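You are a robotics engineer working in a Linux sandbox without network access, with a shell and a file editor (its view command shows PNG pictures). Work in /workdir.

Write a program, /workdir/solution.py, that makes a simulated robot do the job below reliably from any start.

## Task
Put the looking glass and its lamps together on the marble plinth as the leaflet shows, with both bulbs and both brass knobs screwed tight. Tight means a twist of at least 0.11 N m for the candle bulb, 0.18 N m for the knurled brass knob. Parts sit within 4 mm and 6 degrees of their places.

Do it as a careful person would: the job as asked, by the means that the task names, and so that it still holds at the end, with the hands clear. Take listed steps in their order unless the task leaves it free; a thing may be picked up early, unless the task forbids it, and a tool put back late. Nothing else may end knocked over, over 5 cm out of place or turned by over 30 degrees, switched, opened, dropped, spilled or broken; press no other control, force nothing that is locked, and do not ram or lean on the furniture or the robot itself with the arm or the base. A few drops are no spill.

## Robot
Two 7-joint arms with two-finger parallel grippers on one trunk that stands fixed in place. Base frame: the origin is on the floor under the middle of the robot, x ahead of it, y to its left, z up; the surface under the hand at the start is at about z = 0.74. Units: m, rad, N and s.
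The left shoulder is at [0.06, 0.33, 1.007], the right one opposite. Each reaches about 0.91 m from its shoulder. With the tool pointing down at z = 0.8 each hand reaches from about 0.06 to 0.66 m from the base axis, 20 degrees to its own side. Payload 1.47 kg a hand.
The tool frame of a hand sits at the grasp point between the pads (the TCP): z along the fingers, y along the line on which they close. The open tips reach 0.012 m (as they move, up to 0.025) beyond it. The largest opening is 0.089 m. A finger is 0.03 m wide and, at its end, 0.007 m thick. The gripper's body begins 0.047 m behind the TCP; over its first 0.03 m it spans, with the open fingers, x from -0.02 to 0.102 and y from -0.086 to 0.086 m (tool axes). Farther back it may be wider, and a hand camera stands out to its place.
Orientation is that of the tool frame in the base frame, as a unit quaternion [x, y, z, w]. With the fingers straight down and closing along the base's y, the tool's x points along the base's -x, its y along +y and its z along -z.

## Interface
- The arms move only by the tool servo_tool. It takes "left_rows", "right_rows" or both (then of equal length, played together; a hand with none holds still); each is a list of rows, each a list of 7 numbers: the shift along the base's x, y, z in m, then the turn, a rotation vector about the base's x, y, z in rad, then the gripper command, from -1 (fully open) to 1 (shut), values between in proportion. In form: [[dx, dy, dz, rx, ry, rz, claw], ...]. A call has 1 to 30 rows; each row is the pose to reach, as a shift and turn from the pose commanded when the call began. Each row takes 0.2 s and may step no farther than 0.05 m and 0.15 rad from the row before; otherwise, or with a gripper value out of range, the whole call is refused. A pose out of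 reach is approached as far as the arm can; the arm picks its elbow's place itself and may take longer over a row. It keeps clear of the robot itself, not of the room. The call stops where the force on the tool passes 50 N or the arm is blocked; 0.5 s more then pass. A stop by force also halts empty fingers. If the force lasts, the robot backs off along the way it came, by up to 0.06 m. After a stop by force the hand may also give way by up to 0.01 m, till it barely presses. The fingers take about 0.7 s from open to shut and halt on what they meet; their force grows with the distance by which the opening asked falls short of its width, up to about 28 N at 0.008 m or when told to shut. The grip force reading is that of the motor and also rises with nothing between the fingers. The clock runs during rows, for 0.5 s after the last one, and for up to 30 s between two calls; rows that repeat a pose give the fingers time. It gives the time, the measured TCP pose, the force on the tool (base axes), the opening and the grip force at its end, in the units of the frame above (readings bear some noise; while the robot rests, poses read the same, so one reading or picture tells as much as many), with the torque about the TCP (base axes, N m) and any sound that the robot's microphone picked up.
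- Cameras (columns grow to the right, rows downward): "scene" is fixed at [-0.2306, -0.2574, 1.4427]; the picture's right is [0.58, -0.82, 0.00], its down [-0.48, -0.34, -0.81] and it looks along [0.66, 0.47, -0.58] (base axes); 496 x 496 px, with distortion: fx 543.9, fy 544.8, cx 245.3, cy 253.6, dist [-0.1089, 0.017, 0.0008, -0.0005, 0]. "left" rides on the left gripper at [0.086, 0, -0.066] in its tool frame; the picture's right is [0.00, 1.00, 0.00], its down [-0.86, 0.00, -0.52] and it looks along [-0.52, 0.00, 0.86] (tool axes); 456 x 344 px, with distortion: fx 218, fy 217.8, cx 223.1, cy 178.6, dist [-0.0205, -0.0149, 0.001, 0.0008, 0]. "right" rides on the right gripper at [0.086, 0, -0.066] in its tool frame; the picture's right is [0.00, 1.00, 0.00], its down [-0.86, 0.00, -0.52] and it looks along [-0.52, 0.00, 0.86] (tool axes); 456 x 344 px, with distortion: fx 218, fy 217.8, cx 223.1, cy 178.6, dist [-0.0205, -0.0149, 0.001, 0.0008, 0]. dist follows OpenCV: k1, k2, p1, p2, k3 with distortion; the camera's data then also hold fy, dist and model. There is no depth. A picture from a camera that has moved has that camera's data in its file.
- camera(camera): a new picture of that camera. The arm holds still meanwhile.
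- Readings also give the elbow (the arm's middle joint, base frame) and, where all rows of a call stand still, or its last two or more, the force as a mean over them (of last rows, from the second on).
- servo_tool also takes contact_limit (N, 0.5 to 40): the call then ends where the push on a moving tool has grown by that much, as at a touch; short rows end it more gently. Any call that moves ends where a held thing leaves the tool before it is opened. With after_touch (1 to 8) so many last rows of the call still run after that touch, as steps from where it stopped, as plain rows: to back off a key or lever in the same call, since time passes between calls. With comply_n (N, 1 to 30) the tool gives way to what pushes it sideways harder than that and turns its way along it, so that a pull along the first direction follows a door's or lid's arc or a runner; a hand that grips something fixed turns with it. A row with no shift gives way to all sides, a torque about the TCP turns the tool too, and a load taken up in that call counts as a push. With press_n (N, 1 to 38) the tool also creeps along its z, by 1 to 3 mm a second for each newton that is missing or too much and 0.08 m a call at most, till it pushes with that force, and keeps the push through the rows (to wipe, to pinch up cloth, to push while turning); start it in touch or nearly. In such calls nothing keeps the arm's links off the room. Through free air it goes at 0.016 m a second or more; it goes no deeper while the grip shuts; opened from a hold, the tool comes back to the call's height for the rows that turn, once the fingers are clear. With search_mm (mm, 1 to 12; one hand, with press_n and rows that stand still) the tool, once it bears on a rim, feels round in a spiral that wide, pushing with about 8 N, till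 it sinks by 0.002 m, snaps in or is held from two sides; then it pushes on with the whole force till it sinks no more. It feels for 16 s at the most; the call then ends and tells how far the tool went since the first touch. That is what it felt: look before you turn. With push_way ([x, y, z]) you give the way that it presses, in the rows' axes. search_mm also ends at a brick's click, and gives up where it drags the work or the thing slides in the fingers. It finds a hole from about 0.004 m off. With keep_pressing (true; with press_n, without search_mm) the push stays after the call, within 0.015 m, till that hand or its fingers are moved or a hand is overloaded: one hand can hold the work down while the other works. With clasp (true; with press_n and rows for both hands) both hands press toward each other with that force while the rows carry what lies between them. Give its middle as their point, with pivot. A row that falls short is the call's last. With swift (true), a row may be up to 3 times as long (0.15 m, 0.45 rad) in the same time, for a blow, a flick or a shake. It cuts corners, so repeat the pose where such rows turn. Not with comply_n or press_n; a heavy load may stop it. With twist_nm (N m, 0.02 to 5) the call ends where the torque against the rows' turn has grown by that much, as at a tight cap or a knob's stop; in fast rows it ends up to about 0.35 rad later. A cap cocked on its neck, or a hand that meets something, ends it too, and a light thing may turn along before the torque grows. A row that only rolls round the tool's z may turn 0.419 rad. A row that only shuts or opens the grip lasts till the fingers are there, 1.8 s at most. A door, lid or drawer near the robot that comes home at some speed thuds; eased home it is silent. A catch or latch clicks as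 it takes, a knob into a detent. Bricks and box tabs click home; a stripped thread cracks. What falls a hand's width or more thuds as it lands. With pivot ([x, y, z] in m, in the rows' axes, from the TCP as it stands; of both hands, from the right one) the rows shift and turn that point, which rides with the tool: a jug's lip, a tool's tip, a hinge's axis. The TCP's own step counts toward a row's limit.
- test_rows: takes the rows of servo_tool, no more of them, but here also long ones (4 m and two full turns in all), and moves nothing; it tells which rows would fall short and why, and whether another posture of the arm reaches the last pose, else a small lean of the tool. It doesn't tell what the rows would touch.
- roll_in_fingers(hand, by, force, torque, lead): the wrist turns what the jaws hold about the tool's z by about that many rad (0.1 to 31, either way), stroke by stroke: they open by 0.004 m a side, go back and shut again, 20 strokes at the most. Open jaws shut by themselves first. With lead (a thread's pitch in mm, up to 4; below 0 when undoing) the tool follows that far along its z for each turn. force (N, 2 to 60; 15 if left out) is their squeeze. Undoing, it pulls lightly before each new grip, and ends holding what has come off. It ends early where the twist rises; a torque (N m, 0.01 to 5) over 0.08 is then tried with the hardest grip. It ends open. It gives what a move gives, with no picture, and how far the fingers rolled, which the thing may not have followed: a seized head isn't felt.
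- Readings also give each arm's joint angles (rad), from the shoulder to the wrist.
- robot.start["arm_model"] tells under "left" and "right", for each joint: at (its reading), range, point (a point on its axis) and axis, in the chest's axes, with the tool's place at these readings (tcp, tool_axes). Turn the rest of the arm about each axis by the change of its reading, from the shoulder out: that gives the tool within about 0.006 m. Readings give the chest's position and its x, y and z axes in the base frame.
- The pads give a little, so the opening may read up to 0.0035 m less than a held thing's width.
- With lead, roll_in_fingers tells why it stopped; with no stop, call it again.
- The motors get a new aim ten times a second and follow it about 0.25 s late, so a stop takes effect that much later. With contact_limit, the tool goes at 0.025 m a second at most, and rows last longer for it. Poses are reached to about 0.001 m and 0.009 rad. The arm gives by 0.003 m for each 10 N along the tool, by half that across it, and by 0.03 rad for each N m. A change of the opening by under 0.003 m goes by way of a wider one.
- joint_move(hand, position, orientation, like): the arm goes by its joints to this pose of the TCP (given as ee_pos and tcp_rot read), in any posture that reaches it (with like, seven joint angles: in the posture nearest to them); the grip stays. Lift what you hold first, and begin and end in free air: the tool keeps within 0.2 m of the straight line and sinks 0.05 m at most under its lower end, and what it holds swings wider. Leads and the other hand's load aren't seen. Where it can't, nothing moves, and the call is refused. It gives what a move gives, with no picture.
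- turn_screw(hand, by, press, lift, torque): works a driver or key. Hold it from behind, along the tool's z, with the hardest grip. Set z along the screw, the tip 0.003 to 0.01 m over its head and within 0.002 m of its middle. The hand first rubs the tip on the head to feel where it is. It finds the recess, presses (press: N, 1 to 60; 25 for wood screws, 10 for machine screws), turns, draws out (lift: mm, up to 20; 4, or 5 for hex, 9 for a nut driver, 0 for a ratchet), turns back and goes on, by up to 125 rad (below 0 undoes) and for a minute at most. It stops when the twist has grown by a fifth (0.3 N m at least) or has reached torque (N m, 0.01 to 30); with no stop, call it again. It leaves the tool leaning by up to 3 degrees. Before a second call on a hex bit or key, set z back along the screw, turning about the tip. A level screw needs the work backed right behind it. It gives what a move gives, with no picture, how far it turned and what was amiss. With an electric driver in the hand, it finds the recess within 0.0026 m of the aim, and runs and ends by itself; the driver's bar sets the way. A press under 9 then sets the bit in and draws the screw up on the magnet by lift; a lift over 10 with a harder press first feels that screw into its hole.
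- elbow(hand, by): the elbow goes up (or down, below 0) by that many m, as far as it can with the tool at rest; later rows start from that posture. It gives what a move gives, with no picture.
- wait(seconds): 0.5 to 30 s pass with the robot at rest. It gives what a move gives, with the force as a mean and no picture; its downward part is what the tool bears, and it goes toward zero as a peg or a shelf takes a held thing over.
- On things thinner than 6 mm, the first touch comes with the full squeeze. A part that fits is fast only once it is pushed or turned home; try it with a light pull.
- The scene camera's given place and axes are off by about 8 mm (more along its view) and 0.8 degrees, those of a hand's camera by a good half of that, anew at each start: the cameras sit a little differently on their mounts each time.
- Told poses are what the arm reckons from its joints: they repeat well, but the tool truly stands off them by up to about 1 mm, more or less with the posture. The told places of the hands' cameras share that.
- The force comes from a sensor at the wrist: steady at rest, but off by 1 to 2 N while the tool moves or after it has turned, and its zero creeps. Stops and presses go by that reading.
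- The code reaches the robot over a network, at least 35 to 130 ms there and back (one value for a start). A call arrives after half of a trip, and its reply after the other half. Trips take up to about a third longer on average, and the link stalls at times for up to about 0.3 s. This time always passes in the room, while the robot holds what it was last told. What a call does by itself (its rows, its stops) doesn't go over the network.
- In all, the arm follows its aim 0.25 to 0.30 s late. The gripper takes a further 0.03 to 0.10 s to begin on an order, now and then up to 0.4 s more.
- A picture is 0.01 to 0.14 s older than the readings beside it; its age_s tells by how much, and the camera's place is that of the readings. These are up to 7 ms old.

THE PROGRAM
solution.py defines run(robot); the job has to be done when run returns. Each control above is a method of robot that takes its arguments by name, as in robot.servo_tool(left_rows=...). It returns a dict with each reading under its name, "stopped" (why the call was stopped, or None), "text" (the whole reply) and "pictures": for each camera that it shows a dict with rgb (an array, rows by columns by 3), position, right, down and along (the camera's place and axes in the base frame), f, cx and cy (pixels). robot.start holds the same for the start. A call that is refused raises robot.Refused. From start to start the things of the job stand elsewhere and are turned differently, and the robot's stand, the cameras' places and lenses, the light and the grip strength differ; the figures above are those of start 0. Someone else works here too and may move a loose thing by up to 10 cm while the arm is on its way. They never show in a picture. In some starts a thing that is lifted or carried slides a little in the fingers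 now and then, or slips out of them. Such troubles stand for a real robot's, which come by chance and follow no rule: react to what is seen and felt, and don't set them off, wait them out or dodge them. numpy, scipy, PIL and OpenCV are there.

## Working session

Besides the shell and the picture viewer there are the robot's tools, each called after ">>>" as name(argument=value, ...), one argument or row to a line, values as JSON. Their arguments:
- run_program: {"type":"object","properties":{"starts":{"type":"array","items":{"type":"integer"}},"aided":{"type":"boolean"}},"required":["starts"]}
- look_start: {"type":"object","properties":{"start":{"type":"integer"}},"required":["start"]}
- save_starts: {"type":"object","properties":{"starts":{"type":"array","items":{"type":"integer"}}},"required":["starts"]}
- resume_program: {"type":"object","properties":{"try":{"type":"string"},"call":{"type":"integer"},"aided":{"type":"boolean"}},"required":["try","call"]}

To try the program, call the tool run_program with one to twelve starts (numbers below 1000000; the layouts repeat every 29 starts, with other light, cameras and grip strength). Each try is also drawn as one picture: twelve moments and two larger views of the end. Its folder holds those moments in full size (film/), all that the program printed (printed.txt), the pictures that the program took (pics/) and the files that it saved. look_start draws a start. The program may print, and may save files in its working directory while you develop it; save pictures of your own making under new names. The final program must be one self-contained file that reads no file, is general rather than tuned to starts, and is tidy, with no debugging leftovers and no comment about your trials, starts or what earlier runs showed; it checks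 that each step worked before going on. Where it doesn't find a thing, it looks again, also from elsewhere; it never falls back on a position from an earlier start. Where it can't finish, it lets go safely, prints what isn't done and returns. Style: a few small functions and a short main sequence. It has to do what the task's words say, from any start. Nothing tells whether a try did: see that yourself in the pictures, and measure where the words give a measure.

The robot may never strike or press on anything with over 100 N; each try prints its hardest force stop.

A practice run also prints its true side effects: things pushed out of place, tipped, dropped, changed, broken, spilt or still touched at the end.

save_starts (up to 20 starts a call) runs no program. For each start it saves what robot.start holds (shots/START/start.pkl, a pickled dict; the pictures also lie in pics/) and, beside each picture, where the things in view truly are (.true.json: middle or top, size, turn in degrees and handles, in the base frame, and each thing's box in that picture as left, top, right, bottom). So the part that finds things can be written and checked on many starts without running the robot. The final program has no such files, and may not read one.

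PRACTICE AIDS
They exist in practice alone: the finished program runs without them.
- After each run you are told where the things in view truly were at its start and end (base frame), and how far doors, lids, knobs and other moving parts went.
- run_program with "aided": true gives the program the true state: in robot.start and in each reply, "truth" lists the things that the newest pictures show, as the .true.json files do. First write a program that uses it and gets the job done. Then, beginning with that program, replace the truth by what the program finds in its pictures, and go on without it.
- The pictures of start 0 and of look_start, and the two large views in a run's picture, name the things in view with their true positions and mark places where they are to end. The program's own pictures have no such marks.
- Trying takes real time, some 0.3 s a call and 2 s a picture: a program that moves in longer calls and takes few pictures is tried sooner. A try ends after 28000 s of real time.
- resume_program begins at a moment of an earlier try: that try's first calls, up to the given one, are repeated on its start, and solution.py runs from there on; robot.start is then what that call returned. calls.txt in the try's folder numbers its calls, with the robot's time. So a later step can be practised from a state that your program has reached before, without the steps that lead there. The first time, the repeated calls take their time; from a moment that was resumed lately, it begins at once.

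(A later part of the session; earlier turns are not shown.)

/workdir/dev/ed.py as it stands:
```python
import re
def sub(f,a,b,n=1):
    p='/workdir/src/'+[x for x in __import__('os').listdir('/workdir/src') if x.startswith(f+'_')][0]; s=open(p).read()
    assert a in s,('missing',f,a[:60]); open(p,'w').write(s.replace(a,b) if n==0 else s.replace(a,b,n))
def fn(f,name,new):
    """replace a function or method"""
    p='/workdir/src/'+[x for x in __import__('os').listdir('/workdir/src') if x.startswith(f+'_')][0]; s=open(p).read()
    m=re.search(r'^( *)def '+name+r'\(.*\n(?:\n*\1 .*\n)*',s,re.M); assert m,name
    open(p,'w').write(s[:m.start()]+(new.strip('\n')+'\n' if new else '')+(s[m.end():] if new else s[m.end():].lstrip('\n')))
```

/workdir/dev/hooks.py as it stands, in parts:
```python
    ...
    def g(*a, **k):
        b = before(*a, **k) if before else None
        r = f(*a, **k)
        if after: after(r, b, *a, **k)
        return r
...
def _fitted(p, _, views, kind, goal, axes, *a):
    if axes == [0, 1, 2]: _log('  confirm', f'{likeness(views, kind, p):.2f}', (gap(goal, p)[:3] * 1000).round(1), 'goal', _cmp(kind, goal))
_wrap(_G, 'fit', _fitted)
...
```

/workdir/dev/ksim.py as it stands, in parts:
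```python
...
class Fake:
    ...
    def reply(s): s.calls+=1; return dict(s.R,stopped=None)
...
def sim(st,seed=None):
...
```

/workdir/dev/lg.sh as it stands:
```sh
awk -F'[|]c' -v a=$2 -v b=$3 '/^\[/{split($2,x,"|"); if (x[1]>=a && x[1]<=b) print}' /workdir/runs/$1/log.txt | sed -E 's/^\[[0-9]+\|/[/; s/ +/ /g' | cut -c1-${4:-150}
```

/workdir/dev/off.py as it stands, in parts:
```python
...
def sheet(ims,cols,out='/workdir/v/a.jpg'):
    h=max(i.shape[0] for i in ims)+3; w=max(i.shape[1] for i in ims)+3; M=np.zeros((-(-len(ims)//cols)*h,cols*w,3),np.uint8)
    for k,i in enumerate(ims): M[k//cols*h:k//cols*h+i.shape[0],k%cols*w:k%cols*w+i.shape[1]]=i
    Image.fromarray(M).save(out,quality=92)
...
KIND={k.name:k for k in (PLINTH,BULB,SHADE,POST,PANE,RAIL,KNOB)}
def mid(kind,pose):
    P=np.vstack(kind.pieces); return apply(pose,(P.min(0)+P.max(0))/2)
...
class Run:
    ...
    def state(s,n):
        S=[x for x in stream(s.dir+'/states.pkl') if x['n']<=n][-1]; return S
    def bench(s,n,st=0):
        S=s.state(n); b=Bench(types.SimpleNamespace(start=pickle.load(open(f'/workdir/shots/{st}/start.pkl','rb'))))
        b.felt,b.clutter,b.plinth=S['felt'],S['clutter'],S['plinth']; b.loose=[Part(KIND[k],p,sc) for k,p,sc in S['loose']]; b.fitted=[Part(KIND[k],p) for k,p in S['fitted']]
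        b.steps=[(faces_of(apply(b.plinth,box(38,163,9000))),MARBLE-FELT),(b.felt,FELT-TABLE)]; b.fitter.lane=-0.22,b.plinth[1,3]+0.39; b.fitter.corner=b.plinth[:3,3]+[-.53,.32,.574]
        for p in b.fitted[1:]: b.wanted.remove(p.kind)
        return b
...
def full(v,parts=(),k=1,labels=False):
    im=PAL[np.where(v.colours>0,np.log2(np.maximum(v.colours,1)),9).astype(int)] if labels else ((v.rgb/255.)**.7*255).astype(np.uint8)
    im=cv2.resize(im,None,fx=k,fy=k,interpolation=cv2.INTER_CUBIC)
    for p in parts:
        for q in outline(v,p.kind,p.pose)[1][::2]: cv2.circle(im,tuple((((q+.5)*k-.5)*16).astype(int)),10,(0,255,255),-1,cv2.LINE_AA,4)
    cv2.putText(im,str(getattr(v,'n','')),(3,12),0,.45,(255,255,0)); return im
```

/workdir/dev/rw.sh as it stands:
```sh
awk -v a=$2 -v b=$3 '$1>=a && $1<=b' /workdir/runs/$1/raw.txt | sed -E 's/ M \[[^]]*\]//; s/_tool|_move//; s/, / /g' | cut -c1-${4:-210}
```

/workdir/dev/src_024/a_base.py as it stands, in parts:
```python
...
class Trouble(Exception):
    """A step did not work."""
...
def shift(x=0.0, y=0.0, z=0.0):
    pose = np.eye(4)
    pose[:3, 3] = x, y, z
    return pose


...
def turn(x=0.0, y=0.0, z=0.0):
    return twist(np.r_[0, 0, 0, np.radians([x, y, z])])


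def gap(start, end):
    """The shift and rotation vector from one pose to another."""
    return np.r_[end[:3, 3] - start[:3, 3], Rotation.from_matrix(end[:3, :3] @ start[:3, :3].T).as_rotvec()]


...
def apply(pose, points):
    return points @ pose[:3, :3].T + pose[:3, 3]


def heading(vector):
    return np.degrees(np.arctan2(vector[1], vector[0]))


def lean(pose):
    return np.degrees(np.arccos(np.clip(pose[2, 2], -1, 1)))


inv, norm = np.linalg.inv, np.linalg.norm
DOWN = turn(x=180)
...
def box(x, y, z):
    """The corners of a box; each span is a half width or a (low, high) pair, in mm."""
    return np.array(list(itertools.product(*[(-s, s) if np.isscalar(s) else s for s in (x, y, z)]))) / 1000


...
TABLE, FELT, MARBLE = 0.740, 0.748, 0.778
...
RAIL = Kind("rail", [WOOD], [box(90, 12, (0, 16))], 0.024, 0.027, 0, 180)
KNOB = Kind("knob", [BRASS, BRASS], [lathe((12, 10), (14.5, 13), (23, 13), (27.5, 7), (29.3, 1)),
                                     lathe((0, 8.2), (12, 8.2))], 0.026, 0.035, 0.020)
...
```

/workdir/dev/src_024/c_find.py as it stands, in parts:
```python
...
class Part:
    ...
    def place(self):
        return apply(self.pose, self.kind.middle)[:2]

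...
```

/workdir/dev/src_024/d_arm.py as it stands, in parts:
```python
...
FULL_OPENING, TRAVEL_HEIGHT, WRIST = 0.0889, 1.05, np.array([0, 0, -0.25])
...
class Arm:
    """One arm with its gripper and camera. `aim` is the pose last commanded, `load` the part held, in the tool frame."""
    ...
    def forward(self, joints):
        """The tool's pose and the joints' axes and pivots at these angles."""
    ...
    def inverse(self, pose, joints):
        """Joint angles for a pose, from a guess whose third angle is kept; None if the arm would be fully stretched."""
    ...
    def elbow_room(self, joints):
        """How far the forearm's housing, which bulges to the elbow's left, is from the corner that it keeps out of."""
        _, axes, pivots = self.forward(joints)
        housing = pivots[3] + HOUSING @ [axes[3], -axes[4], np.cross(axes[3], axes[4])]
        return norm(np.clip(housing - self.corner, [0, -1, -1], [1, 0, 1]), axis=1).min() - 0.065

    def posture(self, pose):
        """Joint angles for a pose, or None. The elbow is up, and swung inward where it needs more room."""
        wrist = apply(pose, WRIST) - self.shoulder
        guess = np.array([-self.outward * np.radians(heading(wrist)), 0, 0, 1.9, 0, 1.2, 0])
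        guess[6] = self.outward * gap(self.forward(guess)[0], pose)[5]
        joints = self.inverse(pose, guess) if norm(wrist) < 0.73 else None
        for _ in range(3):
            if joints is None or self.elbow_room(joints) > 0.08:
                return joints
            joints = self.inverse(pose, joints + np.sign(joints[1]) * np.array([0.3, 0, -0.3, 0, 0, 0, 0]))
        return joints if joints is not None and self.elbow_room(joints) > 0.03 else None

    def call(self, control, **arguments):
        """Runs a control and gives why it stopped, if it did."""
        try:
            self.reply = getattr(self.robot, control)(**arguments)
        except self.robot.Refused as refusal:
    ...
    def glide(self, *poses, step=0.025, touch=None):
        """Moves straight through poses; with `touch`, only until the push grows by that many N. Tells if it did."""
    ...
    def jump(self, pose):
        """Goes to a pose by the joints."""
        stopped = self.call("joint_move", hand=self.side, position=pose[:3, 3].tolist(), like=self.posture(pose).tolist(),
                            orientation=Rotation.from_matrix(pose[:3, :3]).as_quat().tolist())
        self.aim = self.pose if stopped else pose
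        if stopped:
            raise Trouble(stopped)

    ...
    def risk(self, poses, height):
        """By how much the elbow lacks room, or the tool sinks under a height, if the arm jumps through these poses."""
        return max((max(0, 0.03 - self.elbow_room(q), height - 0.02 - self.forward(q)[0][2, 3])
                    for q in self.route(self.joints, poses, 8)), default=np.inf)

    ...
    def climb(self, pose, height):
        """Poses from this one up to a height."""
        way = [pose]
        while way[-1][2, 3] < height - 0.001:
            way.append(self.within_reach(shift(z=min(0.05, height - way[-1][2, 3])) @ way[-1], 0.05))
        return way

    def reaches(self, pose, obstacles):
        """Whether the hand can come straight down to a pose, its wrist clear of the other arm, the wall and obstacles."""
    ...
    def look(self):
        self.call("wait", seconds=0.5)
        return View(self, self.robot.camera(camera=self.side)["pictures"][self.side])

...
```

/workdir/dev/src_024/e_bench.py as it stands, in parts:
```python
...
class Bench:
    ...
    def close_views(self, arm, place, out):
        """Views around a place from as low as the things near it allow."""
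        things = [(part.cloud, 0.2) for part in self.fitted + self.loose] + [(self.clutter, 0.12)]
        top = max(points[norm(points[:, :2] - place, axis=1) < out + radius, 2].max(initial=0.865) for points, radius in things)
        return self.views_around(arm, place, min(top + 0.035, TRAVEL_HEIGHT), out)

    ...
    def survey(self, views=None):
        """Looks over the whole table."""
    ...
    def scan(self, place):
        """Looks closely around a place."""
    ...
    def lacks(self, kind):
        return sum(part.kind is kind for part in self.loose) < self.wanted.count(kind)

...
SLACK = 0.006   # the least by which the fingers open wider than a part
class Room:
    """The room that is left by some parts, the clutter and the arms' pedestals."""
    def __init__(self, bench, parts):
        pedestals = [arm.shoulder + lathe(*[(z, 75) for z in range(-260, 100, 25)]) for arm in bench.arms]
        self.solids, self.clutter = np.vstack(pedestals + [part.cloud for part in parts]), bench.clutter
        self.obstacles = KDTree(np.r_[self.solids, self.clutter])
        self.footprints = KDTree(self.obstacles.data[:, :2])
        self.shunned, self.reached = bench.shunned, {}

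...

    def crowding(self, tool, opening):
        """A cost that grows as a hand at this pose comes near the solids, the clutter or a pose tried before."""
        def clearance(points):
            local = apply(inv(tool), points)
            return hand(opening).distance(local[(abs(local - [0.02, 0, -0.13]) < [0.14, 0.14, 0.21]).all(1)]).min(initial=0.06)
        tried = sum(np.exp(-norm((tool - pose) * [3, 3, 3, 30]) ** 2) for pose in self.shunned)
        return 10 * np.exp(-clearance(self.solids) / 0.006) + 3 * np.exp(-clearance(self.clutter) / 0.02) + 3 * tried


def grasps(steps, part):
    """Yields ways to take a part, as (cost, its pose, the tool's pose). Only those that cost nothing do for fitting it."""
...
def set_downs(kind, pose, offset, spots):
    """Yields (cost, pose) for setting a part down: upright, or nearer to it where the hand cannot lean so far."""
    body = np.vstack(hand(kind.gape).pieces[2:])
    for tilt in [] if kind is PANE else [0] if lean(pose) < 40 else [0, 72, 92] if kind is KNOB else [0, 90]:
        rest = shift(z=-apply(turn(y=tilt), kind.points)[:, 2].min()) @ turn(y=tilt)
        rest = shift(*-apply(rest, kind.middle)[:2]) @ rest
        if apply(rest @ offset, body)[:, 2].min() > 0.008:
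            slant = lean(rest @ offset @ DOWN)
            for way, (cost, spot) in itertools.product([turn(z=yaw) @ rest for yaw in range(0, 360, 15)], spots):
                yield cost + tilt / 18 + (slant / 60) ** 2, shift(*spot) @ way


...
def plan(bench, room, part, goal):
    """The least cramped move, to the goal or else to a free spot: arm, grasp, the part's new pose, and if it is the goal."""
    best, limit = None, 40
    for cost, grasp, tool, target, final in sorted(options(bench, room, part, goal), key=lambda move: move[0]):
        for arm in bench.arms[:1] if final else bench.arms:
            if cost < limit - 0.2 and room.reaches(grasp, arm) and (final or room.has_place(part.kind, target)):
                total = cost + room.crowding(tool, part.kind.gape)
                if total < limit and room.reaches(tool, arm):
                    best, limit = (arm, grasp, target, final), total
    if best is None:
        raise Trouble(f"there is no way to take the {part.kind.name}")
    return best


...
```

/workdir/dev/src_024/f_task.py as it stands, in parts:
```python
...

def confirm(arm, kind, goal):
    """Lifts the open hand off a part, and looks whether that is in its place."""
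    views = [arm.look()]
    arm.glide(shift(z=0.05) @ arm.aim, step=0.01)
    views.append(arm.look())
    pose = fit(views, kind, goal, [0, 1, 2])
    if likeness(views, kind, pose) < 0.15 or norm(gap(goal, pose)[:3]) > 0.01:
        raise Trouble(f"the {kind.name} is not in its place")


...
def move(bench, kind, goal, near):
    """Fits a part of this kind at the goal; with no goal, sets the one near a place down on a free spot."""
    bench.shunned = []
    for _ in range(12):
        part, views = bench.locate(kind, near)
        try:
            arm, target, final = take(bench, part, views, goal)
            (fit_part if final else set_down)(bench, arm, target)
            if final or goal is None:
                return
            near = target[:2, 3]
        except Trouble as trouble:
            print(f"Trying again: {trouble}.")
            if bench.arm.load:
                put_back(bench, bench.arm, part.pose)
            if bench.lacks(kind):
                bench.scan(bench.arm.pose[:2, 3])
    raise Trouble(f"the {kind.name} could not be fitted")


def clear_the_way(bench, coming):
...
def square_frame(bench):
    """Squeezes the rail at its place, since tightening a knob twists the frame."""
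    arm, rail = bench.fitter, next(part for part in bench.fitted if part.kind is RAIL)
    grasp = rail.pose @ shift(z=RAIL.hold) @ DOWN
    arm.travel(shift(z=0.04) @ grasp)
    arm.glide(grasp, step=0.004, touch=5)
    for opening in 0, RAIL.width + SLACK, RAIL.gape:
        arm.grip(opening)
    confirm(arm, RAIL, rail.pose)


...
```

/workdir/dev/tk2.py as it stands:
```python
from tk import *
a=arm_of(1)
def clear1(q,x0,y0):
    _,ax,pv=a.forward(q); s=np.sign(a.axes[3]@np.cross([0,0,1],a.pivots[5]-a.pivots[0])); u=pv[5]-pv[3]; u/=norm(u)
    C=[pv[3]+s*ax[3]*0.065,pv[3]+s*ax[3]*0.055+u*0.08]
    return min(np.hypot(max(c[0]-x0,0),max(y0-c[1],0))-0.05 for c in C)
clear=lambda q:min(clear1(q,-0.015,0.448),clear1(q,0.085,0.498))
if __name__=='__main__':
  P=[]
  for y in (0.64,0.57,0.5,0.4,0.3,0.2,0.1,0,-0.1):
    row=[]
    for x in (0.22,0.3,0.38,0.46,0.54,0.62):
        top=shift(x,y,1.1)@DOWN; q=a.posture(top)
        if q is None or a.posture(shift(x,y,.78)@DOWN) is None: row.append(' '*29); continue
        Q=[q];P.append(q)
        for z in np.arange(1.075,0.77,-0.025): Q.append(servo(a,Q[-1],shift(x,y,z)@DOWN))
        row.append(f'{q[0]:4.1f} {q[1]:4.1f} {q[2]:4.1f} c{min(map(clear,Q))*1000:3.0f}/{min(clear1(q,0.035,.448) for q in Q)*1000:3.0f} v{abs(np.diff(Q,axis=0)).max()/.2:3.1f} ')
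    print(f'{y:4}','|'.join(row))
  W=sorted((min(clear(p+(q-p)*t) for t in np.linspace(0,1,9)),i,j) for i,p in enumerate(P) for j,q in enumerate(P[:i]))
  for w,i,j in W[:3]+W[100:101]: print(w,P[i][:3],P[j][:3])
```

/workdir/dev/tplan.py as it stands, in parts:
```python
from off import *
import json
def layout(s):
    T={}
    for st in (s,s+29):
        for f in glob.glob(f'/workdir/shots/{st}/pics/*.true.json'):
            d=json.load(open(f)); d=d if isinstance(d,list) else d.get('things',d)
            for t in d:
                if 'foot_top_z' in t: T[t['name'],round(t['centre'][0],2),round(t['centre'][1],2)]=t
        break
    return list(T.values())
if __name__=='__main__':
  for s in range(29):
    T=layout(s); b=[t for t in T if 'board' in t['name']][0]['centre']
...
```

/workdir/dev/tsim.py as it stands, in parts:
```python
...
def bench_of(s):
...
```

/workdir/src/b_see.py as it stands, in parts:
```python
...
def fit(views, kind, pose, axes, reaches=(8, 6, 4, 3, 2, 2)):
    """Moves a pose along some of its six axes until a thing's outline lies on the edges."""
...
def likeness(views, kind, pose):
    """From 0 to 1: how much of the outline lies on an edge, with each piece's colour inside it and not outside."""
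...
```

```bash
cd /workdir/dev && cat > t8.py <<'E'
from off import *
R=Run(24,54); b=R.bench(84,25)
for p in b.loose+b.fitted: print(p.kind.name,p.place,round(lean(p.pose)))
k=min(b.loose,key=lambda p:norm(p.place-[.657,.082]))
room=Room(b,[p for p in b.loose+b.fitted if p is not k]); bare=Room(b,b.fitted[:1]); fit_=Room(b,b.fitted)
for e,pose,tool in grasps(b.steps,k):
    if any(set_downs(KNOB,pose,inv(pose)@tool,[(0,())])):
        r=[bool(room.reaches(tool,a)) for a in b.arms]
        if any(r): print(f'yaw {heading(tool[:,0]):.0f} tilt {lean(tool@DOWN):.0f} dir {heading(tool[:,2]):.0f}',r,*[f'{x.crowding(tool,KNOB.width+SLACK):.1f}' for x in (bare,fit_,room)])
sheet([full(R[i],[k]) for i in (82,83,84,99)],2)
E
python t8.py; sh rw.sh 024_start54 396 399
```

```text
post [0.412 0.468] 90
pane [0.584 0.404] 0
rail [0.367 0.115] 0
knob [0.419 0.265] 0
knob [0.657 0.082] 180
plinth [0.515 0.119] 0
bulb [ 0.515 -0.016] 0
bulb [0.515 0.252] 0
shade [ 0.515 -0.016] 0
shade [0.515 0.252] 0
post [0.515 0.044] 0
yaw 90 tilt 30 dir -90 [True, False] 22.2 22.2 22.2
yaw 120 tilt 30 dir -60 [True, False] 10.1 10.1 10.1
yaw 180 tilt 30 dir 0 [True, False] 73.1 188.2 188.2
yaw -90 tilt 30 dir 90 [False, True] 16.4 16.4 16.4
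398 servo left 786.1 [0.6527 0.088 0.8263] F [0.1 1.1 0.8] w 0.0317 0.0 q [0.232 0.548 0.12 1.855 0.709 0.431 1.815] el [0.2499 0.279 1.2301] 
399 servo left 788.8 [0.6531 0.0875 0.7844] F [-0.2 -0.1 0.1] w 0.0317 0.1 q [0.209 0.639 0.159 1.84 0.759 0.358 1.74] el [0.27 0.277 1.2109] stopped in row 11 (left hand): the force on the tool changed by as m
```

View /workdir/v/a.jpg

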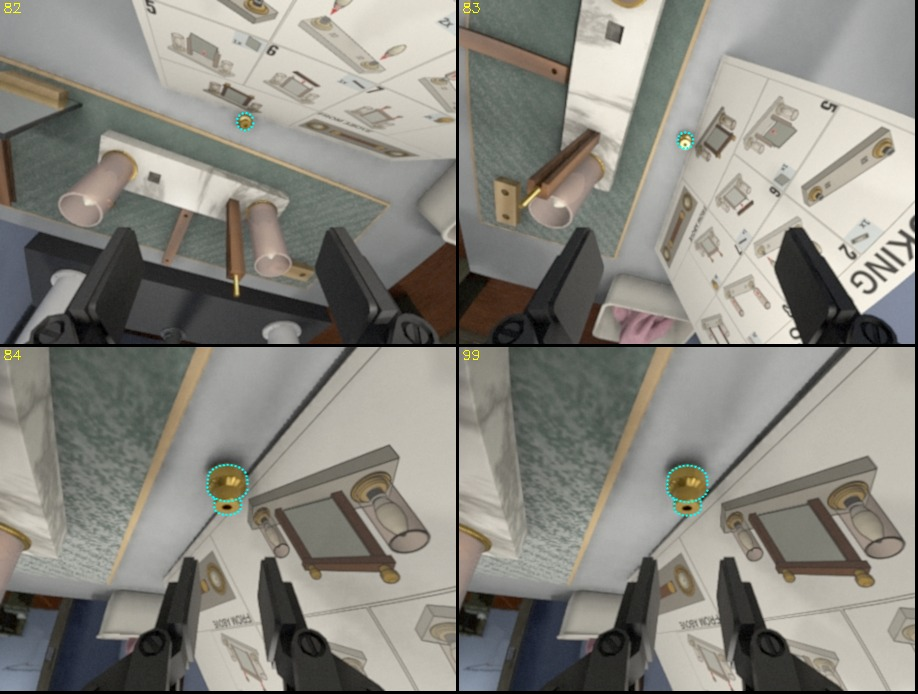

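```bash
cd /workdir/dev && python - <<'E'
from ed import *
sub('e','[0, 72, 92] if kind is KNOB','[0, 72, 92, 180] if kind is KNOB')
fn('d','posture','''
    def posture(self, pose):
        """Joint angles for a pose, or None. The elbow is up, and swung inward where that gives it more room."""
        wrist = apply(pose, WRIST) - self.shoulder
        guess = np.array([-self.outward * np.radians(heading(wrist)), 0, 0, 1.9, 0, 1.2, 0])
        guess[6] = self.outward * gap(self.forward(guess)[0], pose)[5]
        joints = self.inverse(pose, guess) if norm(wrist) < 0.73 else None
        for _ in range(3):
            if joints is None or self.elbow_room(joints) > 0.08:
                return joints
            swung = self.inverse(pose, joints + np.sign(joints[1]) * np.array([0.3, 0, -0.3, 0, 0, 0, 0]))
            if swung is None or swung[1] * joints[1] < 0 or self.elbow_room(swung) < self.elbow_room(joints):
                break
            joints = swung
        return joints if self.elbow_room(joints) > 0.03 else None
''')
E
sed -i 's/^sheet.*/r=plan(b,room,k,None); print(r[0].side,heading(r[1][:,0]),lean(r[1]@DOWN),r[2][:3,3],lean(r[2]))/; s/if any(r):/if any(r) and room.crowding(tool,.032)<11:/' t8.py; python t8.py | tail -n +12; c=320; sh lg.sh 024_start56 $((c-12)) $((c+40)) 170; sh rw.sh 024_start56 319 320; sh lg.sh 024_start42 630 720 150;  sh rw.sh 024_start42 712 716
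```

```text
yaw 0 tilt 15 dir -0 [True, False] 3.7 4.1 4.1
yaw 180 tilt 15 dir 0 [True, False] 5.8 6.4 6.4
yaw 0 tilt 0 dir -90 [True, False] 7.7 7.7 7.7
yaw 30 tilt 0 dir -60 [True, False] 8.3 8.3 8.3
yaw -150 tilt 0 dir 120 [True, False] 8.4 8.6 8.6
yaw 60 tilt 15 dir 60 [True, False] 8.9 8.9 8.9
yaw -120 tilt 15 dir 60 [True, False] 9.4 9.4 9.4
yaw 60 tilt 0 dir -30 [True, False] 9.6 9.6 9.6
yaw -120 tilt 0 dir 150 [True, False] 9.6 9.6 9.6
yaw 90 tilt 0 dir -0 [True, False] 9.0 9.0 9.0
yaw -90 tilt 0 dir 180 [True, False] 9.0 9.0 9.0
yaw 120 tilt 0 dir 30 [True, False] 9.7 9.7 9.7
yaw -60 tilt 0 dir -150 [True, False] 9.7 9.7 9.7
yaw 120 tilt 30 dir -60 [True, False] 10.1 10.1 10.1
yaw -60 tilt 30 dir -60 [True, False] 8.4 8.4 8.4
yaw -30 tilt 0 dir -120 [True, False] 7.6 7.6 7.6
yaw -30 tilt 15 dir -30 [True, False] 6.9 6.9 6.9
yaw -0 tilt 0 dir -90 [True, False] 7.7 7.7 7.7
yaw 180 tilt 15 dir 0 [True, False] 5.8 6.4 6.4
yaw -0 tilt 15 dir -0 [True, False] 3.7 4.1 4.1
yaw -150 tilt 0 dir 120 [True, False] 8.4 8.6 8.6
yaw 30 tilt 0 dir -60 [True, False] 8.3 8.3 8.3
yaw -120 tilt 0 dir 150 [True, False] 9.6 9.6 9.6
yaw 60 tilt 0 dir -30 [True, False] 9.6 9.6 9.6
yaw -120 tilt 15 dir 60 [True, False] 9.4 9.4 9.4
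yaw 60 tilt 15 dir 60 [True, False] 8.9 8.9 8.9
yaw -90 tilt 0 dir 180 [True, False] 9.0 9.0 9.0
yaw 90 tilt 0 dir -0 [True, False] 9.0 9.0 9.0
yaw -60 tilt 30 dir -60 [True, False] 8.4 8.4 8.4
yaw 120 tilt 30 dir -60 [True, False] 10.1 10.1 10.1
yaw -60 tilt 0 dir -150 [True, False] 9.7 9.7 9.7
yaw 120 tilt 0 dir 30 [True, False] 9.7 9.7 9.7
yaw -30 tilt 15 dir -30 [True, False] 6.9 6.9 6.9
yaw -30 tilt 0 dir -120 [True, False] 7.6 7.6 7.6
left 0.0 14.999999999999996 [ 0.49  -0.17   0.777] 180.0
[c312|v70] found 0.74 post@[0.375 0.4681 0.758 ] lean 90.0 ERR [0. 0.1 0. ] true tilt 90 yaw 88.7/-90.0
[c312|v70] found 0.64 post@[0.375 0.3979 0.758 ] lean 90.0 ERR [ 0. -0.1 0. ] true tilt 90 yaw -87.6/-90.0
[c312|v70] plan left pick [0.341 0.398] yaw 0 tilt 30 c 0.6 -> [ 0.32 -0.02 0.748] lean 0 
[c320|v71] TROUBLE the hand met something on its way to the post
[c335|v75] found 0.74 post@[0.375 0.4682 0.758 ] lean 90.0 ERR [0. 0.2 0. ] true tilt 90 yaw -69.1/-90.0
[c335|v75] found 0.63 post@[0.367 0.3689 0.758 ] lean 90.0 ERR [-0. -0.1 0. ] true tilt 90 yaw -93.6/-87.0
[c349|v79] found 0.81 post@[0.3749 0.4678 0.758 ] lean 90.0 ERR [-0.1 -0.2 0. ] true tilt 90 yaw -95.0/-90.0
[c349|v79] found 0.67 post@[0.3666 0.3689 0.758 ] lean 90.0 ERR [-0.4 -0.1 0. ] true tilt 90 yaw -85.3/-87.0
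[c349|v79] plan left pick [0.363 0.369] yaw 3 tilt 30 c 2.2 -> [0.29 0.02 0.748] lean 0 
[c360|v81] approach post@[0.3662 0.3689 0.758 ] lean 90.0 ERR [-0.8 -0.1 0. ] true tilt 90 yaw -84.7/-87.0 like [0.81, 0.57]
319 servo left 691.2 [0.341 0.3975 0.8343] F [0.3 0.0 -0.2] w 0.038 0.1 q [-1.215 0.079 1.047 2.4 -0.15 1.227 -0.061] el [0.12 0.3598 1.2969] 
320 servo left 693.7 [0.3405 0.3984 0.7964] F [-0.7 -0.1 1.5] w 0.038 0.4 q [-1.203 0.257 1.025 2.416 -0.307 1.147 0.075] el [0.1382 0.4079 1.2842] stopped in row 9 (left hand): the force on the tool changed by
[c631|v110] lower -> 46.9 [0.4, 0.0, 0.2]
[c634|v110] lower -> 24.8 [-0.1, 0.2, 0.0]
[c638|v110] lower -> 47.1 [0.2, 0.1, 0.8]
[c639|v110] TROUBLE the post does not go into its place
[c644|v110] lower -> 25.6 [-0.1, 0.0, 0.8]
[c662|v114] found 0.60 post@[0.4661 0.5016 0.848 ] lean 0.0 ERR [ 0.1 -0.4 0. ] true tilt 0 yaw 71.5/-17.0
[c662|v114] plan left pick [0.468 0.506] yaw 71 tilt 25 c 0.1 -> [0.46 0.51 0.748] lean 0 
[c674|v116] approach post@[0.466 0.5015 0.848 ] lean 0.0 ERR [ 0. -0.5 0. ] true tilt 0 yaw 71.6/-17.0 like [0.7, 0.67]
[c681|v116] lower -> 5.6 [0.2, 0.0, 0.1]
[c700|v120] found 0.53 post@[0.4599 0.5109 0.848 ] lean 0.0 ERR [-0.1 -0.1 0. ] true tilt 0 yaw -6.0/-90.0
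[c700|v120] plan left pick [0.465 0.51 ] yaw 174 tilt 25 c 0.1 -> [0.46 0.51 0.748] lean 0 
[c712|v122] approach post@[0.4599 0.5111 0.848 ] lean 0.0 ERR [-0.1 0.1 0. ] true tilt 0 yaw -3.4/-90.0 like [0.28, 0.41]
[c716|v122] joint_move left ['the left forearm leant on something, up to 138 N', 'stopped (left hand): the arm was blocked (forearm on something outsi
[c716|v122] TROUBLE stopped (left hand): the arm was blocked (forearm on something outside); the commanded pose is now the measured one
[c717|v122] servo_tool left ['the left forearm leant on something, up to 57 N', 'stopped in row 1 (left hand): the arm was blocked (forearm on somethi
[c717|v122] TROUBLE stopped in row 1 (left hand): the arm was blocked (forearm on something outside); the commanded pose is now the measured one
[c718|v122] servo_tool left ['the left forearm leant on something, up to 20 N']
712 servo left 1352.9 [0.4645 0.5109 0.9149] F [0.1 0.0 0.0] w 0.0381 0.0 q [0.396 0.396 -0.84 1.815 0.082 1.442 2.597] el [0.209 0.3103 1.2641] 
713 servo left 1354.1 [0.4652 0.5103 0.915] F [0.3 0.2 0.4] w 0.02 26.9 q [0.396 0.398 -0.84 1.813 0.082 1.442 2.599] el [0.21 0.31 1.2639] 
714 servo left 1355.2 [0.4849 0.5105 0.9412] F [0.1 -0.1 0.0] w 0.02 27.7 q [0.365 0.442 -0.827 1.679 0.105 1.541 2.587] el [0.2208 0.3101 1.257] 
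715 servo left 1357.7 [0.4848 0.5108 1.1534] F [0.5 -0.2 -0.6] w 0.02 27.6 q [0.152 0.536 -0.833 0.894 0.127 2.204 2.471] el [0.2441 0.341 1.2408] 
716 joint left 1361.8 [0.4779 0.5085 1.1451] F [0.0 -0.1 -0.2] w 0.02 27.9 q [0.873 -0.211 -0.911 1.719 -0.607 1.6 1.634] el [0.0721 0.3801 1.3001] stopped (left hand): the arm was blocked (forearm on something
```

```bash
cd /workdir/dev && python - <<'E'
from ed import *
fn('d','travel','''
    def detours(self, pose, height):
        """Yields lists of stops on the way to a pose, the most direct first."""
        yield [pose]
        halfway = self.climb(self.forward((self.joints + self.posture(pose)) / 2)[0], height)[-1]
        asides = [shift(x, y) for y in (0, -0.1, -0.2, -0.3) for x in (0, 0.07, -0.07, 0.14)]
        yield from ([aside @ halfway, pose] for aside in asides)
        yield from ([aside @ self.aim, aside @ pose, pose] for aside in asides)

    def travel(self, pose, height=TRAVEL_HEIGHT):
        """Goes up to a height, across by a way that leaves the elbow room, and down to a pose."""
        self.glide(*self.climb(self.aim, height))
        *way, top = self.climb(pose, height)
        best, least = [], max(0.018, 0.032 - self.elbow_room(self.joints))
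        for stops in self.detours(top, height) if self.posture(top) is not None else []:
            if least and (risk := self.risk(stops, height)) < least:
                best, least = stops, risk
        if not best:
            raise Trouble("a pose is out of reach")
        for stop in best:
            self.jump(stop)
        self.glide(*way[::-1])
''')
E
python --version; cat > t8.py <<'E'
from off import *
import tsim,collections
rng=np.random.default_rng(int(sys.argv[1])); C=collections.Counter()
for st in eval(sys.argv[2]):
    b=tsim.bench_of(st); a=b.fitter; a.lane=-0.22,b.plinth[1,3]+.39; a.corner=b.plinth[:3,3]+[-.53,.32,.574]; room=Room(b,b.fitted); P=[]
    while len(P)<60:
        T=shift(*(b.plinth[:2,3]+[rng.uniform(-.24,.14),rng.uniform(-.35,.42) if rng.random()<.5 else rng.uniform(.25,.42)]),rng.uniform(.77,.93))@turn(z=rng.uniform(0,360))@turn(y=rng.choice([0,0,25,30,60,-25,-30]))@DOWN
        if room.reaches(T,a): P.append(T)
    for A,B in zip(P,P[1:]):
        h=rng.choice([1.05,1.1,1.16]); a.aim=a.climb(A,h)[-1]; q=a.posture(a.aim)
        if q is None: C['top']+=1; print(st,'top',A[:3,3],lean(A@DOWN),h); continue
        a.reply=dict(a.reply); a.reply['left_joint angles']=q; J=[]; a.glide=lambda *x:None; a.jump=J.append
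        try: a.travel(B,h); C[len(J),a.risk(J,h)>0]+=1
        except Trouble: C['refused']+=1; print(st,'ref',A[:3,3],round(lean(A@DOWN)),B[:3,3],round(lean(B@DOWN)),h,a.posture(a.climb(B,h)[-1]) is None)
    print(st,b.plinth[:2,3],dict(C)); C.clear()
E
export OMP_NUM_THREADS=1; python t8.py 1 "[13,10,3,21]" & python t8.py 2 "[1,25,0,27]"; wait
```

```text
Python 3.13.15
1 [0.515 0.118] {(1, False): 44, (2, False): 14, (3, False): 1}
25 [0.515 0.118] {(1, False): 41, (2, False): 18}
0 [0.465 0.218] {(2, False): 9, (1, False): 50}
27 [0.465 0.118] {(1, False): 45, (2, False): 14}
13 [0.615 0.168] {(1, False): 42, (2, False): 16, (3, False): 1}
10 [0.465 0.118] {(1, False): 49, (2, False): 10}
3 [0.615 0.168] {(2, False): 18, (1, False): 39, (2, np.True_): 1, (3, False): 1}
21 [0.515 0.118] {(2, False): 12, (1, False): 47}
```

```bash
cd /workdir/dev && python - <<'E'
from ed import *
sub('e','''    def crowding(self''','''    def is_handy(self, kind, pose):
        """Whether the left hand could take a part from straight above, if it stood about where this pose has it."""
        places = apply(pose, kind.middle)[:2] + box(12, 12, 0)[::2, :2]
        return all(self.reaches(shift(*place, FELT + kind.hold) @ DOWN, self.fitter) for place in places)

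    def crowding(self''')
sub('e','self.shunned, self.reached = bench.shunned, {}','self.fitter, self.shunned, self.reached = bench.fitter, bench.shunned, {}')
sub('e','if total < limit and room.reaches(tool, arm):','if total < limit and (final or room.is_handy(part.kind, target)) and room.reaches(tool, arm):')
fn('f','confirm','''
def shows(views, kind, goal):
    """Whether the views show a part in its place."""
    pose = fit(views, kind, goal, [0, 1])
    return likeness(views, kind, pose) > 0.15 and norm(gap(goal, pose)) < 0.01


def confirm(bench, arm, kind, goal):
    """Lifts the open hand off a part and looks whether that is in its place; in doubt, from all sides."""
    views = [arm.look()]
    arm.glide(shift(z=0.05) @ arm.aim, step=0.01)
    if not shows(views + [arm.look()], kind, goal) and not shows(bench.close_views(arm, goal[:2, 3], 0.05), kind, goal):
        raise Trouble(f"the {kind.name} is not in its place")
''')
sub('f','confirm(arm, kind, goal)','confirm(bench, arm, kind, goal)')
sub('f','confirm(arm, RAIL','confirm(bench, arm, RAIL')
sub('f','    for _ in range(12):\n','    for attempt in range(14):\n')
sub('f','''            if bench.lacks(kind):
                bench.scan(bench.arm.pose[:2, 3])
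''','''            if bench.lacks(kind):
                bench.scan(bench.arm.pose[:2, 3])
            elif attempt % 3 == 2:
                bench.survey()
''')
E
sed -i 's/axes == \[0, 1, 2\]/axes == [0, 1]/' hooks.py
cat > t8.py <<'E'
from off import *
import collections
D=collections.defaultdict(list)
for d in sorted(glob.glob('/workdir/runs/02[34]_start*')):
    r,st=map(int,re.findall(r'(\d+)_start(\d+)',d)[0]); R=Run(r,st)
    try: P=R.state(9999)['plinth']
    except IndexError: continue
    for m in re.finditer(r'\|v(\d+)\] +confirm.*goal (\w+)@\[(.*?)\]',open(d+'/log.txt').read()):
        n,k,c=int(m[1]),KIND[m[2]],np.array(m[3].split(),float); g=P.copy(); g[:3,3]=c-mid(k,shift()); V=R[n-2:n]; p=fit(V,k,g,[0,1])
        fake=[]
        for s in ((.02,0),(-.02,0),(0,.02),(0,-.02),(.05,0),(-.05,0)):
            fake.append(shows(V,k,shift(*s)@g))
        D[k.name].append((likeness(V,k,p),norm(gap(g,p))*1000,np.mean(fake)))
for k,A in D.items(): A=np.array(A); print(k,len(A),np.percentile(A[:,0],[0,10,50]),np.percentile(A[:,1],[50,90,100]),A[:,2].mean())
E
python t8.py
```

```text
bulb 34 [0.499 0.564 0.703] [0.694 0.983 1.474] 0.0392156862745098
shade 34 [0.656 0.683 0.718] [0.609 1.043 1.632] 0.1519607843137255
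post 33 [0.264 0.355 0.487] [0.618 1.191 1.656] 0.07575757575757575
pane 15 [0.042 0.046 0.067] [0.632 1.986 3.227] 0.01111111111111111
rail 39 [0.024 0.029 0.042] [1.941 4.051 5.382] 0.0
knob 26 [0.735 0.755 0.784] [0.631 1.196 1.648] 0.00641025641025641
```

```bash
cd /workdir/dev && sed -i 's/g=P.copy();/g=P@turn(z=90*(k in (PANE,RAIL)));/' t8.py && python t8.py | grep -E "pane|rail"; export OMP_NUM_THREADS=1; (timeout 560 python ksim.py "[10,13,3,25,21,1,0,6,18,9,5,27]" > /tmp/k1.txt 2>&1 & timeout 560 python ksim.py "[10,13,3,25,21,1,0,6,18,9,5,27]" 100 > /tmp/k2.txt 2>&1; wait); cut -c1-170 /tmp/k1.txt; echo; cut -c1-170 /tmp/k2.txt
```

```text
pane 15 [0.204 0.321 0.413] [1.344 2.413 2.838] 0.5444444444444444
rail 39 [0.498 0.612 0.797] [0.637 1.176 1.817] 0.3333333333333334
10 calls 444 rail 36 buR buLt shR poL poL raLt knLt
13 calls 412 rail 34 buR shR shR poL poL
3 calls 249 rail 35 buR buL shR shR poL Trying again: a pose is out of reach. Trying again: a pose is out of reach. Not done: a pose is out of reach; a post is not fitted
25 calls 409 rail 33 shR poL poL knR(4) knL
21 calls 380 rail 33 buL(3) poL poL raL
1 calls 430 rail 31 buR poL poL knR knR knL
Traceback (most recent call last):
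  File "/workdir/dev/ksim.py", line 56, in <module>
    for st in eval(sys.argv[1]): sim(st,int(sys.argv[2])+st if len(sys.argv)>2 else None)
                                 ~~~^^^^^^^^^^^^^^^^^^^^^^^^^^^^^^^^^^^^^^^^^^^^^^^^^^^^^
  File "/workdir/dev/ksim.py", line 49, in sim
    with contextlib.redirect_stdout(io.StringIO()) as o: off.run(F)
                                                         ~~~~~~~^^^
  File "src", line 1107, in run
  File "src", line 620, in unfold
  File "src", line 552, in jump
AttributeError: 'NoneType' object has no attribute 'tolist'

10 calls 424 rail 34 buR buLt shR poL poL knLt
13 calls 416 rail 31 buR shR shR poL poL
    things 0.011 locate/scan/views_around/jump:post [0.13 0.35 0.   1.54 0.   1.25]
3 calls 437 rail 34 buR buR shR shR poL poL
25 calls 410 rail 33 shR poL poL knR(4) knL
21 calls 403 rail 37 buL(3) shR poL poL raL
1 calls 456 rail 31 buR shR poL poL knR knR knL
Traceback (most recent call last):
  File "/workdir/dev/ksim.py", line 56, in <module>
    for st in eval(sys.argv[1]): sim(st,int(sys.argv[2])+st if len(sys.argv)>2 else None)
                                 ~~~^^^^^^^^^^^^^^^^^^^^^^^^^^^^^^^^^^^^^^^^^^^^^^^^^^^^^
  File "/workdir/dev/ksim.py", line 49, in sim
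    with contextlib.redirect_stdout(io.StringIO()) as o: off.run(F)
                                                         ~~~~~~~^^^
  File "src", line 1107, in run
  File "src", line 620, in unfold
  File "src", line 552, in jump
AttributeError: 'NoneType' object has no attribute 'tolist'
```

```bash
cd /workdir/dev && cat > t8.py <<'E'
import ksim,off,traceback
from off import *
oj=Arm.jump
def j(s,p):
    if s.posture(p) is None: print('JUMP',s.side,p[:3,3],heading(p[:,0]),s.joints,file=sys.stderr)
    return oj(s,p)
Arm.jump=j
ot=Arm.travel
def t(s,p,h=1.05):
    try: ot(s,p,h)
    except Trouble:
        top=s.climb(p,h)[-1]; print('TRAVEL',s.side,s.aim[:3,3],lean(s.aim@DOWN),s.joints,s.elbow_room(s.joints),'->',top[:3,3],lean(top@DOWN),heading(top[:,2]),h,s.posture(top),s.posture(top) is not None and (s.elbow_room(s.posture(top)),np.array([s.risk(x,h) for x in s.detours(top,h)])),file=sys.stderr); raise
Arm.travel=t
for a in eval(sys.argv[1]):
    try: ksim.sim(*a)
    except Exception as e: print(e)
E
OMP_NUM_THREADS=1 python t8.py "[(0,),(3,)]"
```

```text
'NoneType' object has no attribute 'tolist'
3 calls 249 rail 35 buR buL shR shR poL Trying again: a pose is out of reach. Trying again: a pose is out of reach. Not done: a pose is out of reach; a post is not fitted; a post is not fitted; a pane is not fitted; a rail is not fitted; a knob is not fitted; a knob is not fitted.JUMP right [ 0.62  -0.018  1.07 ] 132.90286924024633 [ 0.49   0.768  0.05   0.629 -0.035  1.745 -1.799]
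TRAVEL left [0.426 0.316 1.05 ] 59.99934727369118 [-1.347  0.51   2.176  2.282 -1.163  1.983  2.353] 0.07792233518643701 -> [0.401 0.401 1.05 ] 0.0 50.97402923068043 1.05 [-0.581 -0.471  0.3    2.229  0.137  1.366  2.12 ] (np.float64(0.08052105418872557), array([0.093, 0.03 , 0.063, 0.039, 0.055, 0.058, 0.051, 0.028, 0.05 , 0.049, 0.047, 0.051, 0.043, 0.046, 0.038, 0.051,   inf, 0.059, 0.044, 0.063, 0.073, 0.057, 0.064, 0.039, 0.069, 0.058, 0.062,
       0.053, 0.068,   inf,   inf,   inf,   inf]))
TRAVEL left [0.426 0.316 1.05 ] 59.99934727369118 [-1.347  0.51   2.176  2.282 -1.163  1.983  2.353] 0.07792233518643701 -> [0.472 0.409 1.05 ] 0.0 -39.02597076931957 1.05 [-1.246 -0.361  0.9    2.012  0.287  1.368  0.451] (np.float64(0.10459144819249602), array([0.08 , 0.031, 0.055, 0.042, 0.054, 0.053, 0.053, 0.031, 0.049, 0.053, 0.049, 0.055,   inf, 0.049,   inf, 0.055,   inf, 0.059, 0.044, 0.063, 0.073, 0.057, 0.064, 0.039, 0.069, 0.058, 0.062,
       0.053, 0.068, 0.056, 0.063, 0.053,   inf]))
TRAVEL left [0.426 0.316 1.05 ] 59.99934727369118 [-1.347  0.51   2.176  2.282 -1.163  1.983  2.353] 0.07792233518643701 -> [0.479 0.338 1.05 ] 0.0 -129.02597076931957 1.05 [-1.076 -0.36   0.9    2.011  0.286  1.369 -0.95 ] (np.float64(0.11019559719100744), array([0.08 , 0.031, 0.056, 0.035, 0.055, 0.053, 0.053, 0.03 , 0.048, 0.053, 0.048, 0.054,   inf, 0.045,   inf, 0.053,   inf, 0.059, 0.044, 0.063, 0.073, 0.057, 0.064, 0.039, 0.069, 0.058, 0.062,
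       0.053, 0.068, 0.056, 0.063, 0.053,   inf]))
TRAVEL left [0.426 0.316 1.05 ] 59.99934727369118 [-1.347  0.51   2.176  2.282 -1.163  1.983  2.353] 0.07792233518643701 -> [0.409 0.331 1.05 ] 8.537736462515939e-07 140.97402923068043 1.05 [-0.782 -0.566  0.6    2.219  0.311  1.413 -2.561] (np.float64(0.13401320731055175), array([0.089, 0.029, 0.051, 0.037, 0.053, 0.05 , 0.05 , 0.028, 0.048, 0.05 , 0.047, 0.052, 0.041, 0.045,   inf, 0.051,   inf, 0.059, 0.044, 0.063, 0.073, 0.057, 0.064, 0.039, 0.069, 0.058, 0.062,
       0.053, 0.068, 0.056, 0.063, 0.053,   inf]))
TRAVEL left [0.426 0.316 1.05 ] 59.99934727369118 [-1.347  0.51   2.176  2.282 -1.163  1.983  2.353] 0.07792233518643701 -> [0.44 0.37 1.05] 0.014128804928635481 -52.87596251465429 1.05 [-0.832 -0.415  0.6    2.13   0.234  1.365  2.558] (np.float64(0.10040930368873491), array([0.09 , 0.03 , 0.054, 0.04 , 0.054, 0.051, 0.052, 0.029, 0.049, 0.051, 0.047, 0.053, 0.042, 0.046,   inf, 0.052,   inf, 0.059, 0.044, 0.063, 0.073,   inf,   inf,   inf,   inf,   inf,   inf,
         inf,   inf, 0.056, 0.063, 0.053,   inf]))
TRAVEL left [0.426 0.316 1.05 ] 59.99934727369118 [-1.347  0.51   2.176  2.282 -1.163  1.983  2.353] 0.07792233518643701 -> [0.401 0.401 1.05 ] 0.0 50.97402923068043 1.05 [-0.581 -0.471  0.3    2.229  0.137  1.366  2.12 ] (np.float64(0.08052105418872557), array([0.093, 0.03 , 0.063, 0.039, 0.055, 0.058, 0.051, 0.028, 0.05 , 0.049, 0.047, 0.051, 0.043, 0.046, 0.038, 0.051,   inf, 0.059, 0.044, 0.063, 0.073, 0.057, 0.064, 0.039, 0.069, 0.058, 0.062,
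       0.053, 0.068,   inf,   inf,   inf,   inf]))
TRAVEL left [0.426 0.316 1.05 ] 59.99934727369118 [-1.347  0.51   2.176  2.282 -1.163  1.983  2.353] 0.07792233518643701 -> [0.472 0.409 1.05 ] 0.0 -39.02597076931957 1.05 [-1.246 -0.361  0.9    2.012  0.287  1.368  0.451] (np.float64(0.10459144819249602), array([0.08 , 0.031, 0.055, 0.042, 0.054, 0.053, 0.053, 0.031, 0.049, 0.053, 0.049, 0.055,   inf, 0.049,   inf, 0.055,   inf, 0.059, 0.044, 0.063, 0.073, 0.057, 0.064, 0.039, 0.069, 0.058, 0.062,
       0.053, 0.068, 0.056, 0.063, 0.053,   inf]))
TRAVEL left [0.426 0.316 1.05 ] 59.99934727369118 [-1.347  0.51   2.176  2.282 -1.163  1.983  2.353] 0.07792233518643701 -> [0.479 0.338 1.05 ] 0.0 -129.02597076931957 1.05 [-1.076 -0.36   0.9    2.011  0.286  1.369 -0.95 ] (np.float64(0.11019559719100744), array([0.08 , 0.031, 0.056, 0.035, 0.055, 0.053, 0.053, 0.03 , 0.048, 0.053, 0.048, 0.054,   inf, 0.045,   inf, 0.053,   inf, 0.059, 0.044, 0.063, 0.073, 0.057, 0.064, 0.039, 0.069, 0.058, 0.062,
       0.053, 0.068, 0.056, 0.063, 0.053,   inf]))
TRAVEL left [0.426 0.316 1.05 ] 59.99934727369118 [-1.347  0.51   2.176  2.282 -1.163  1.983  2.353] 0.07792233518643701 -> [0.409 0.331 1.05 ] 8.537736462515939e-07 140.97402923068043 1.05 [-0.782 -0.566  0.6    2.219  0.311  1.413 -2.561] (np.float64(0.13401320731055175), array([0.089, 0.029, 0.051, 0.037, 0.053, 0.05 , 0.05 , 0.028, 0.048, 0.05 , 0.047, 0.052, 0.041, 0.045,   inf, 0.051,   inf, 0.059, 0.044, 0.063, 0.073, 0.057, 0.064, 0.039, 0.069, 0.058, 0.062,
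       0.053, 0.068, 0.056, 0.063, 0.053,   inf]))
TRAVEL left [0.426 0.316 1.05 ] 59.99934727369118 [-1.347  0.51   2.176  2.282 -1.163  1.983  2.353] 0.07792233518643701 -> [0.44 0.37 1.05] 0.014128804928635481 -52.87596251469922 1.05 [-0.832 -0.414  0.6    2.129  0.235  1.366 -0.584] (np.float64(0.10030241163326464), array([0.09 , 0.03 , 0.054, 0.04 , 0.054, 0.051, 0.052, 0.029, 0.049, 0.051, 0.047, 0.053, 0.042, 0.046,   inf, 0.052,   inf, 0.059, 0.044, 0.063, 0.073, 0.057, 0.064, 0.039, 0.069, 0.058, 0.062,
       0.053, 0.068, 0.056, 0.063, 0.053,   inf]))
TRAVEL left [0.426 0.316 1.05 ] 59.99934727369118 [-1.347  0.51   2.176  2.282 -1.163  1.983  2.353] 0.07792233518643701 -> [0.62 0.48 1.07] 0.0 -90.0 1.05 [-0.261  0.378  0.     1.253  0.001  1.511 -0.262] (np.float64(0.0832306871642548), array([0.077, 0.061, 0.056, 0.035,   inf, 0.058, 0.051, 0.084,   inf, 0.054,   inf, 0.06 ,   inf, 0.043,   inf, 0.056,   inf, 0.059,   inf, 0.063,   inf, 0.057, 0.064, 0.039,   inf, 0.058, 0.062,
       0.053,   inf, 0.056,   inf, 0.053,   inf]))
TRAVEL left [0.426 0.316 1.05 ] 59.99934727369118 [-1.347  0.51   2.176  2.282 -1.163  1.983  2.353] 0.07792233518643701 -> [0.62 0.48 1.07] 0.0 -90.0 1.05 [-0.261  0.378  0.     1.253  0.001  1.511 -0.262] (np.float64(0.0832306871642548), array([0.077, 0.061, 0.056, 0.035,   inf, 0.058, 0.051, 0.084,   inf, 0.054,   inf, 0.06 ,   inf, 0.043,   inf, 0.056,   inf, 0.059,   inf, 0.063,   inf, 0.057, 0.064, 0.039,   inf, 0.058, 0.062,
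       0.053,   inf, 0.056,   inf, 0.053,   inf]))
```

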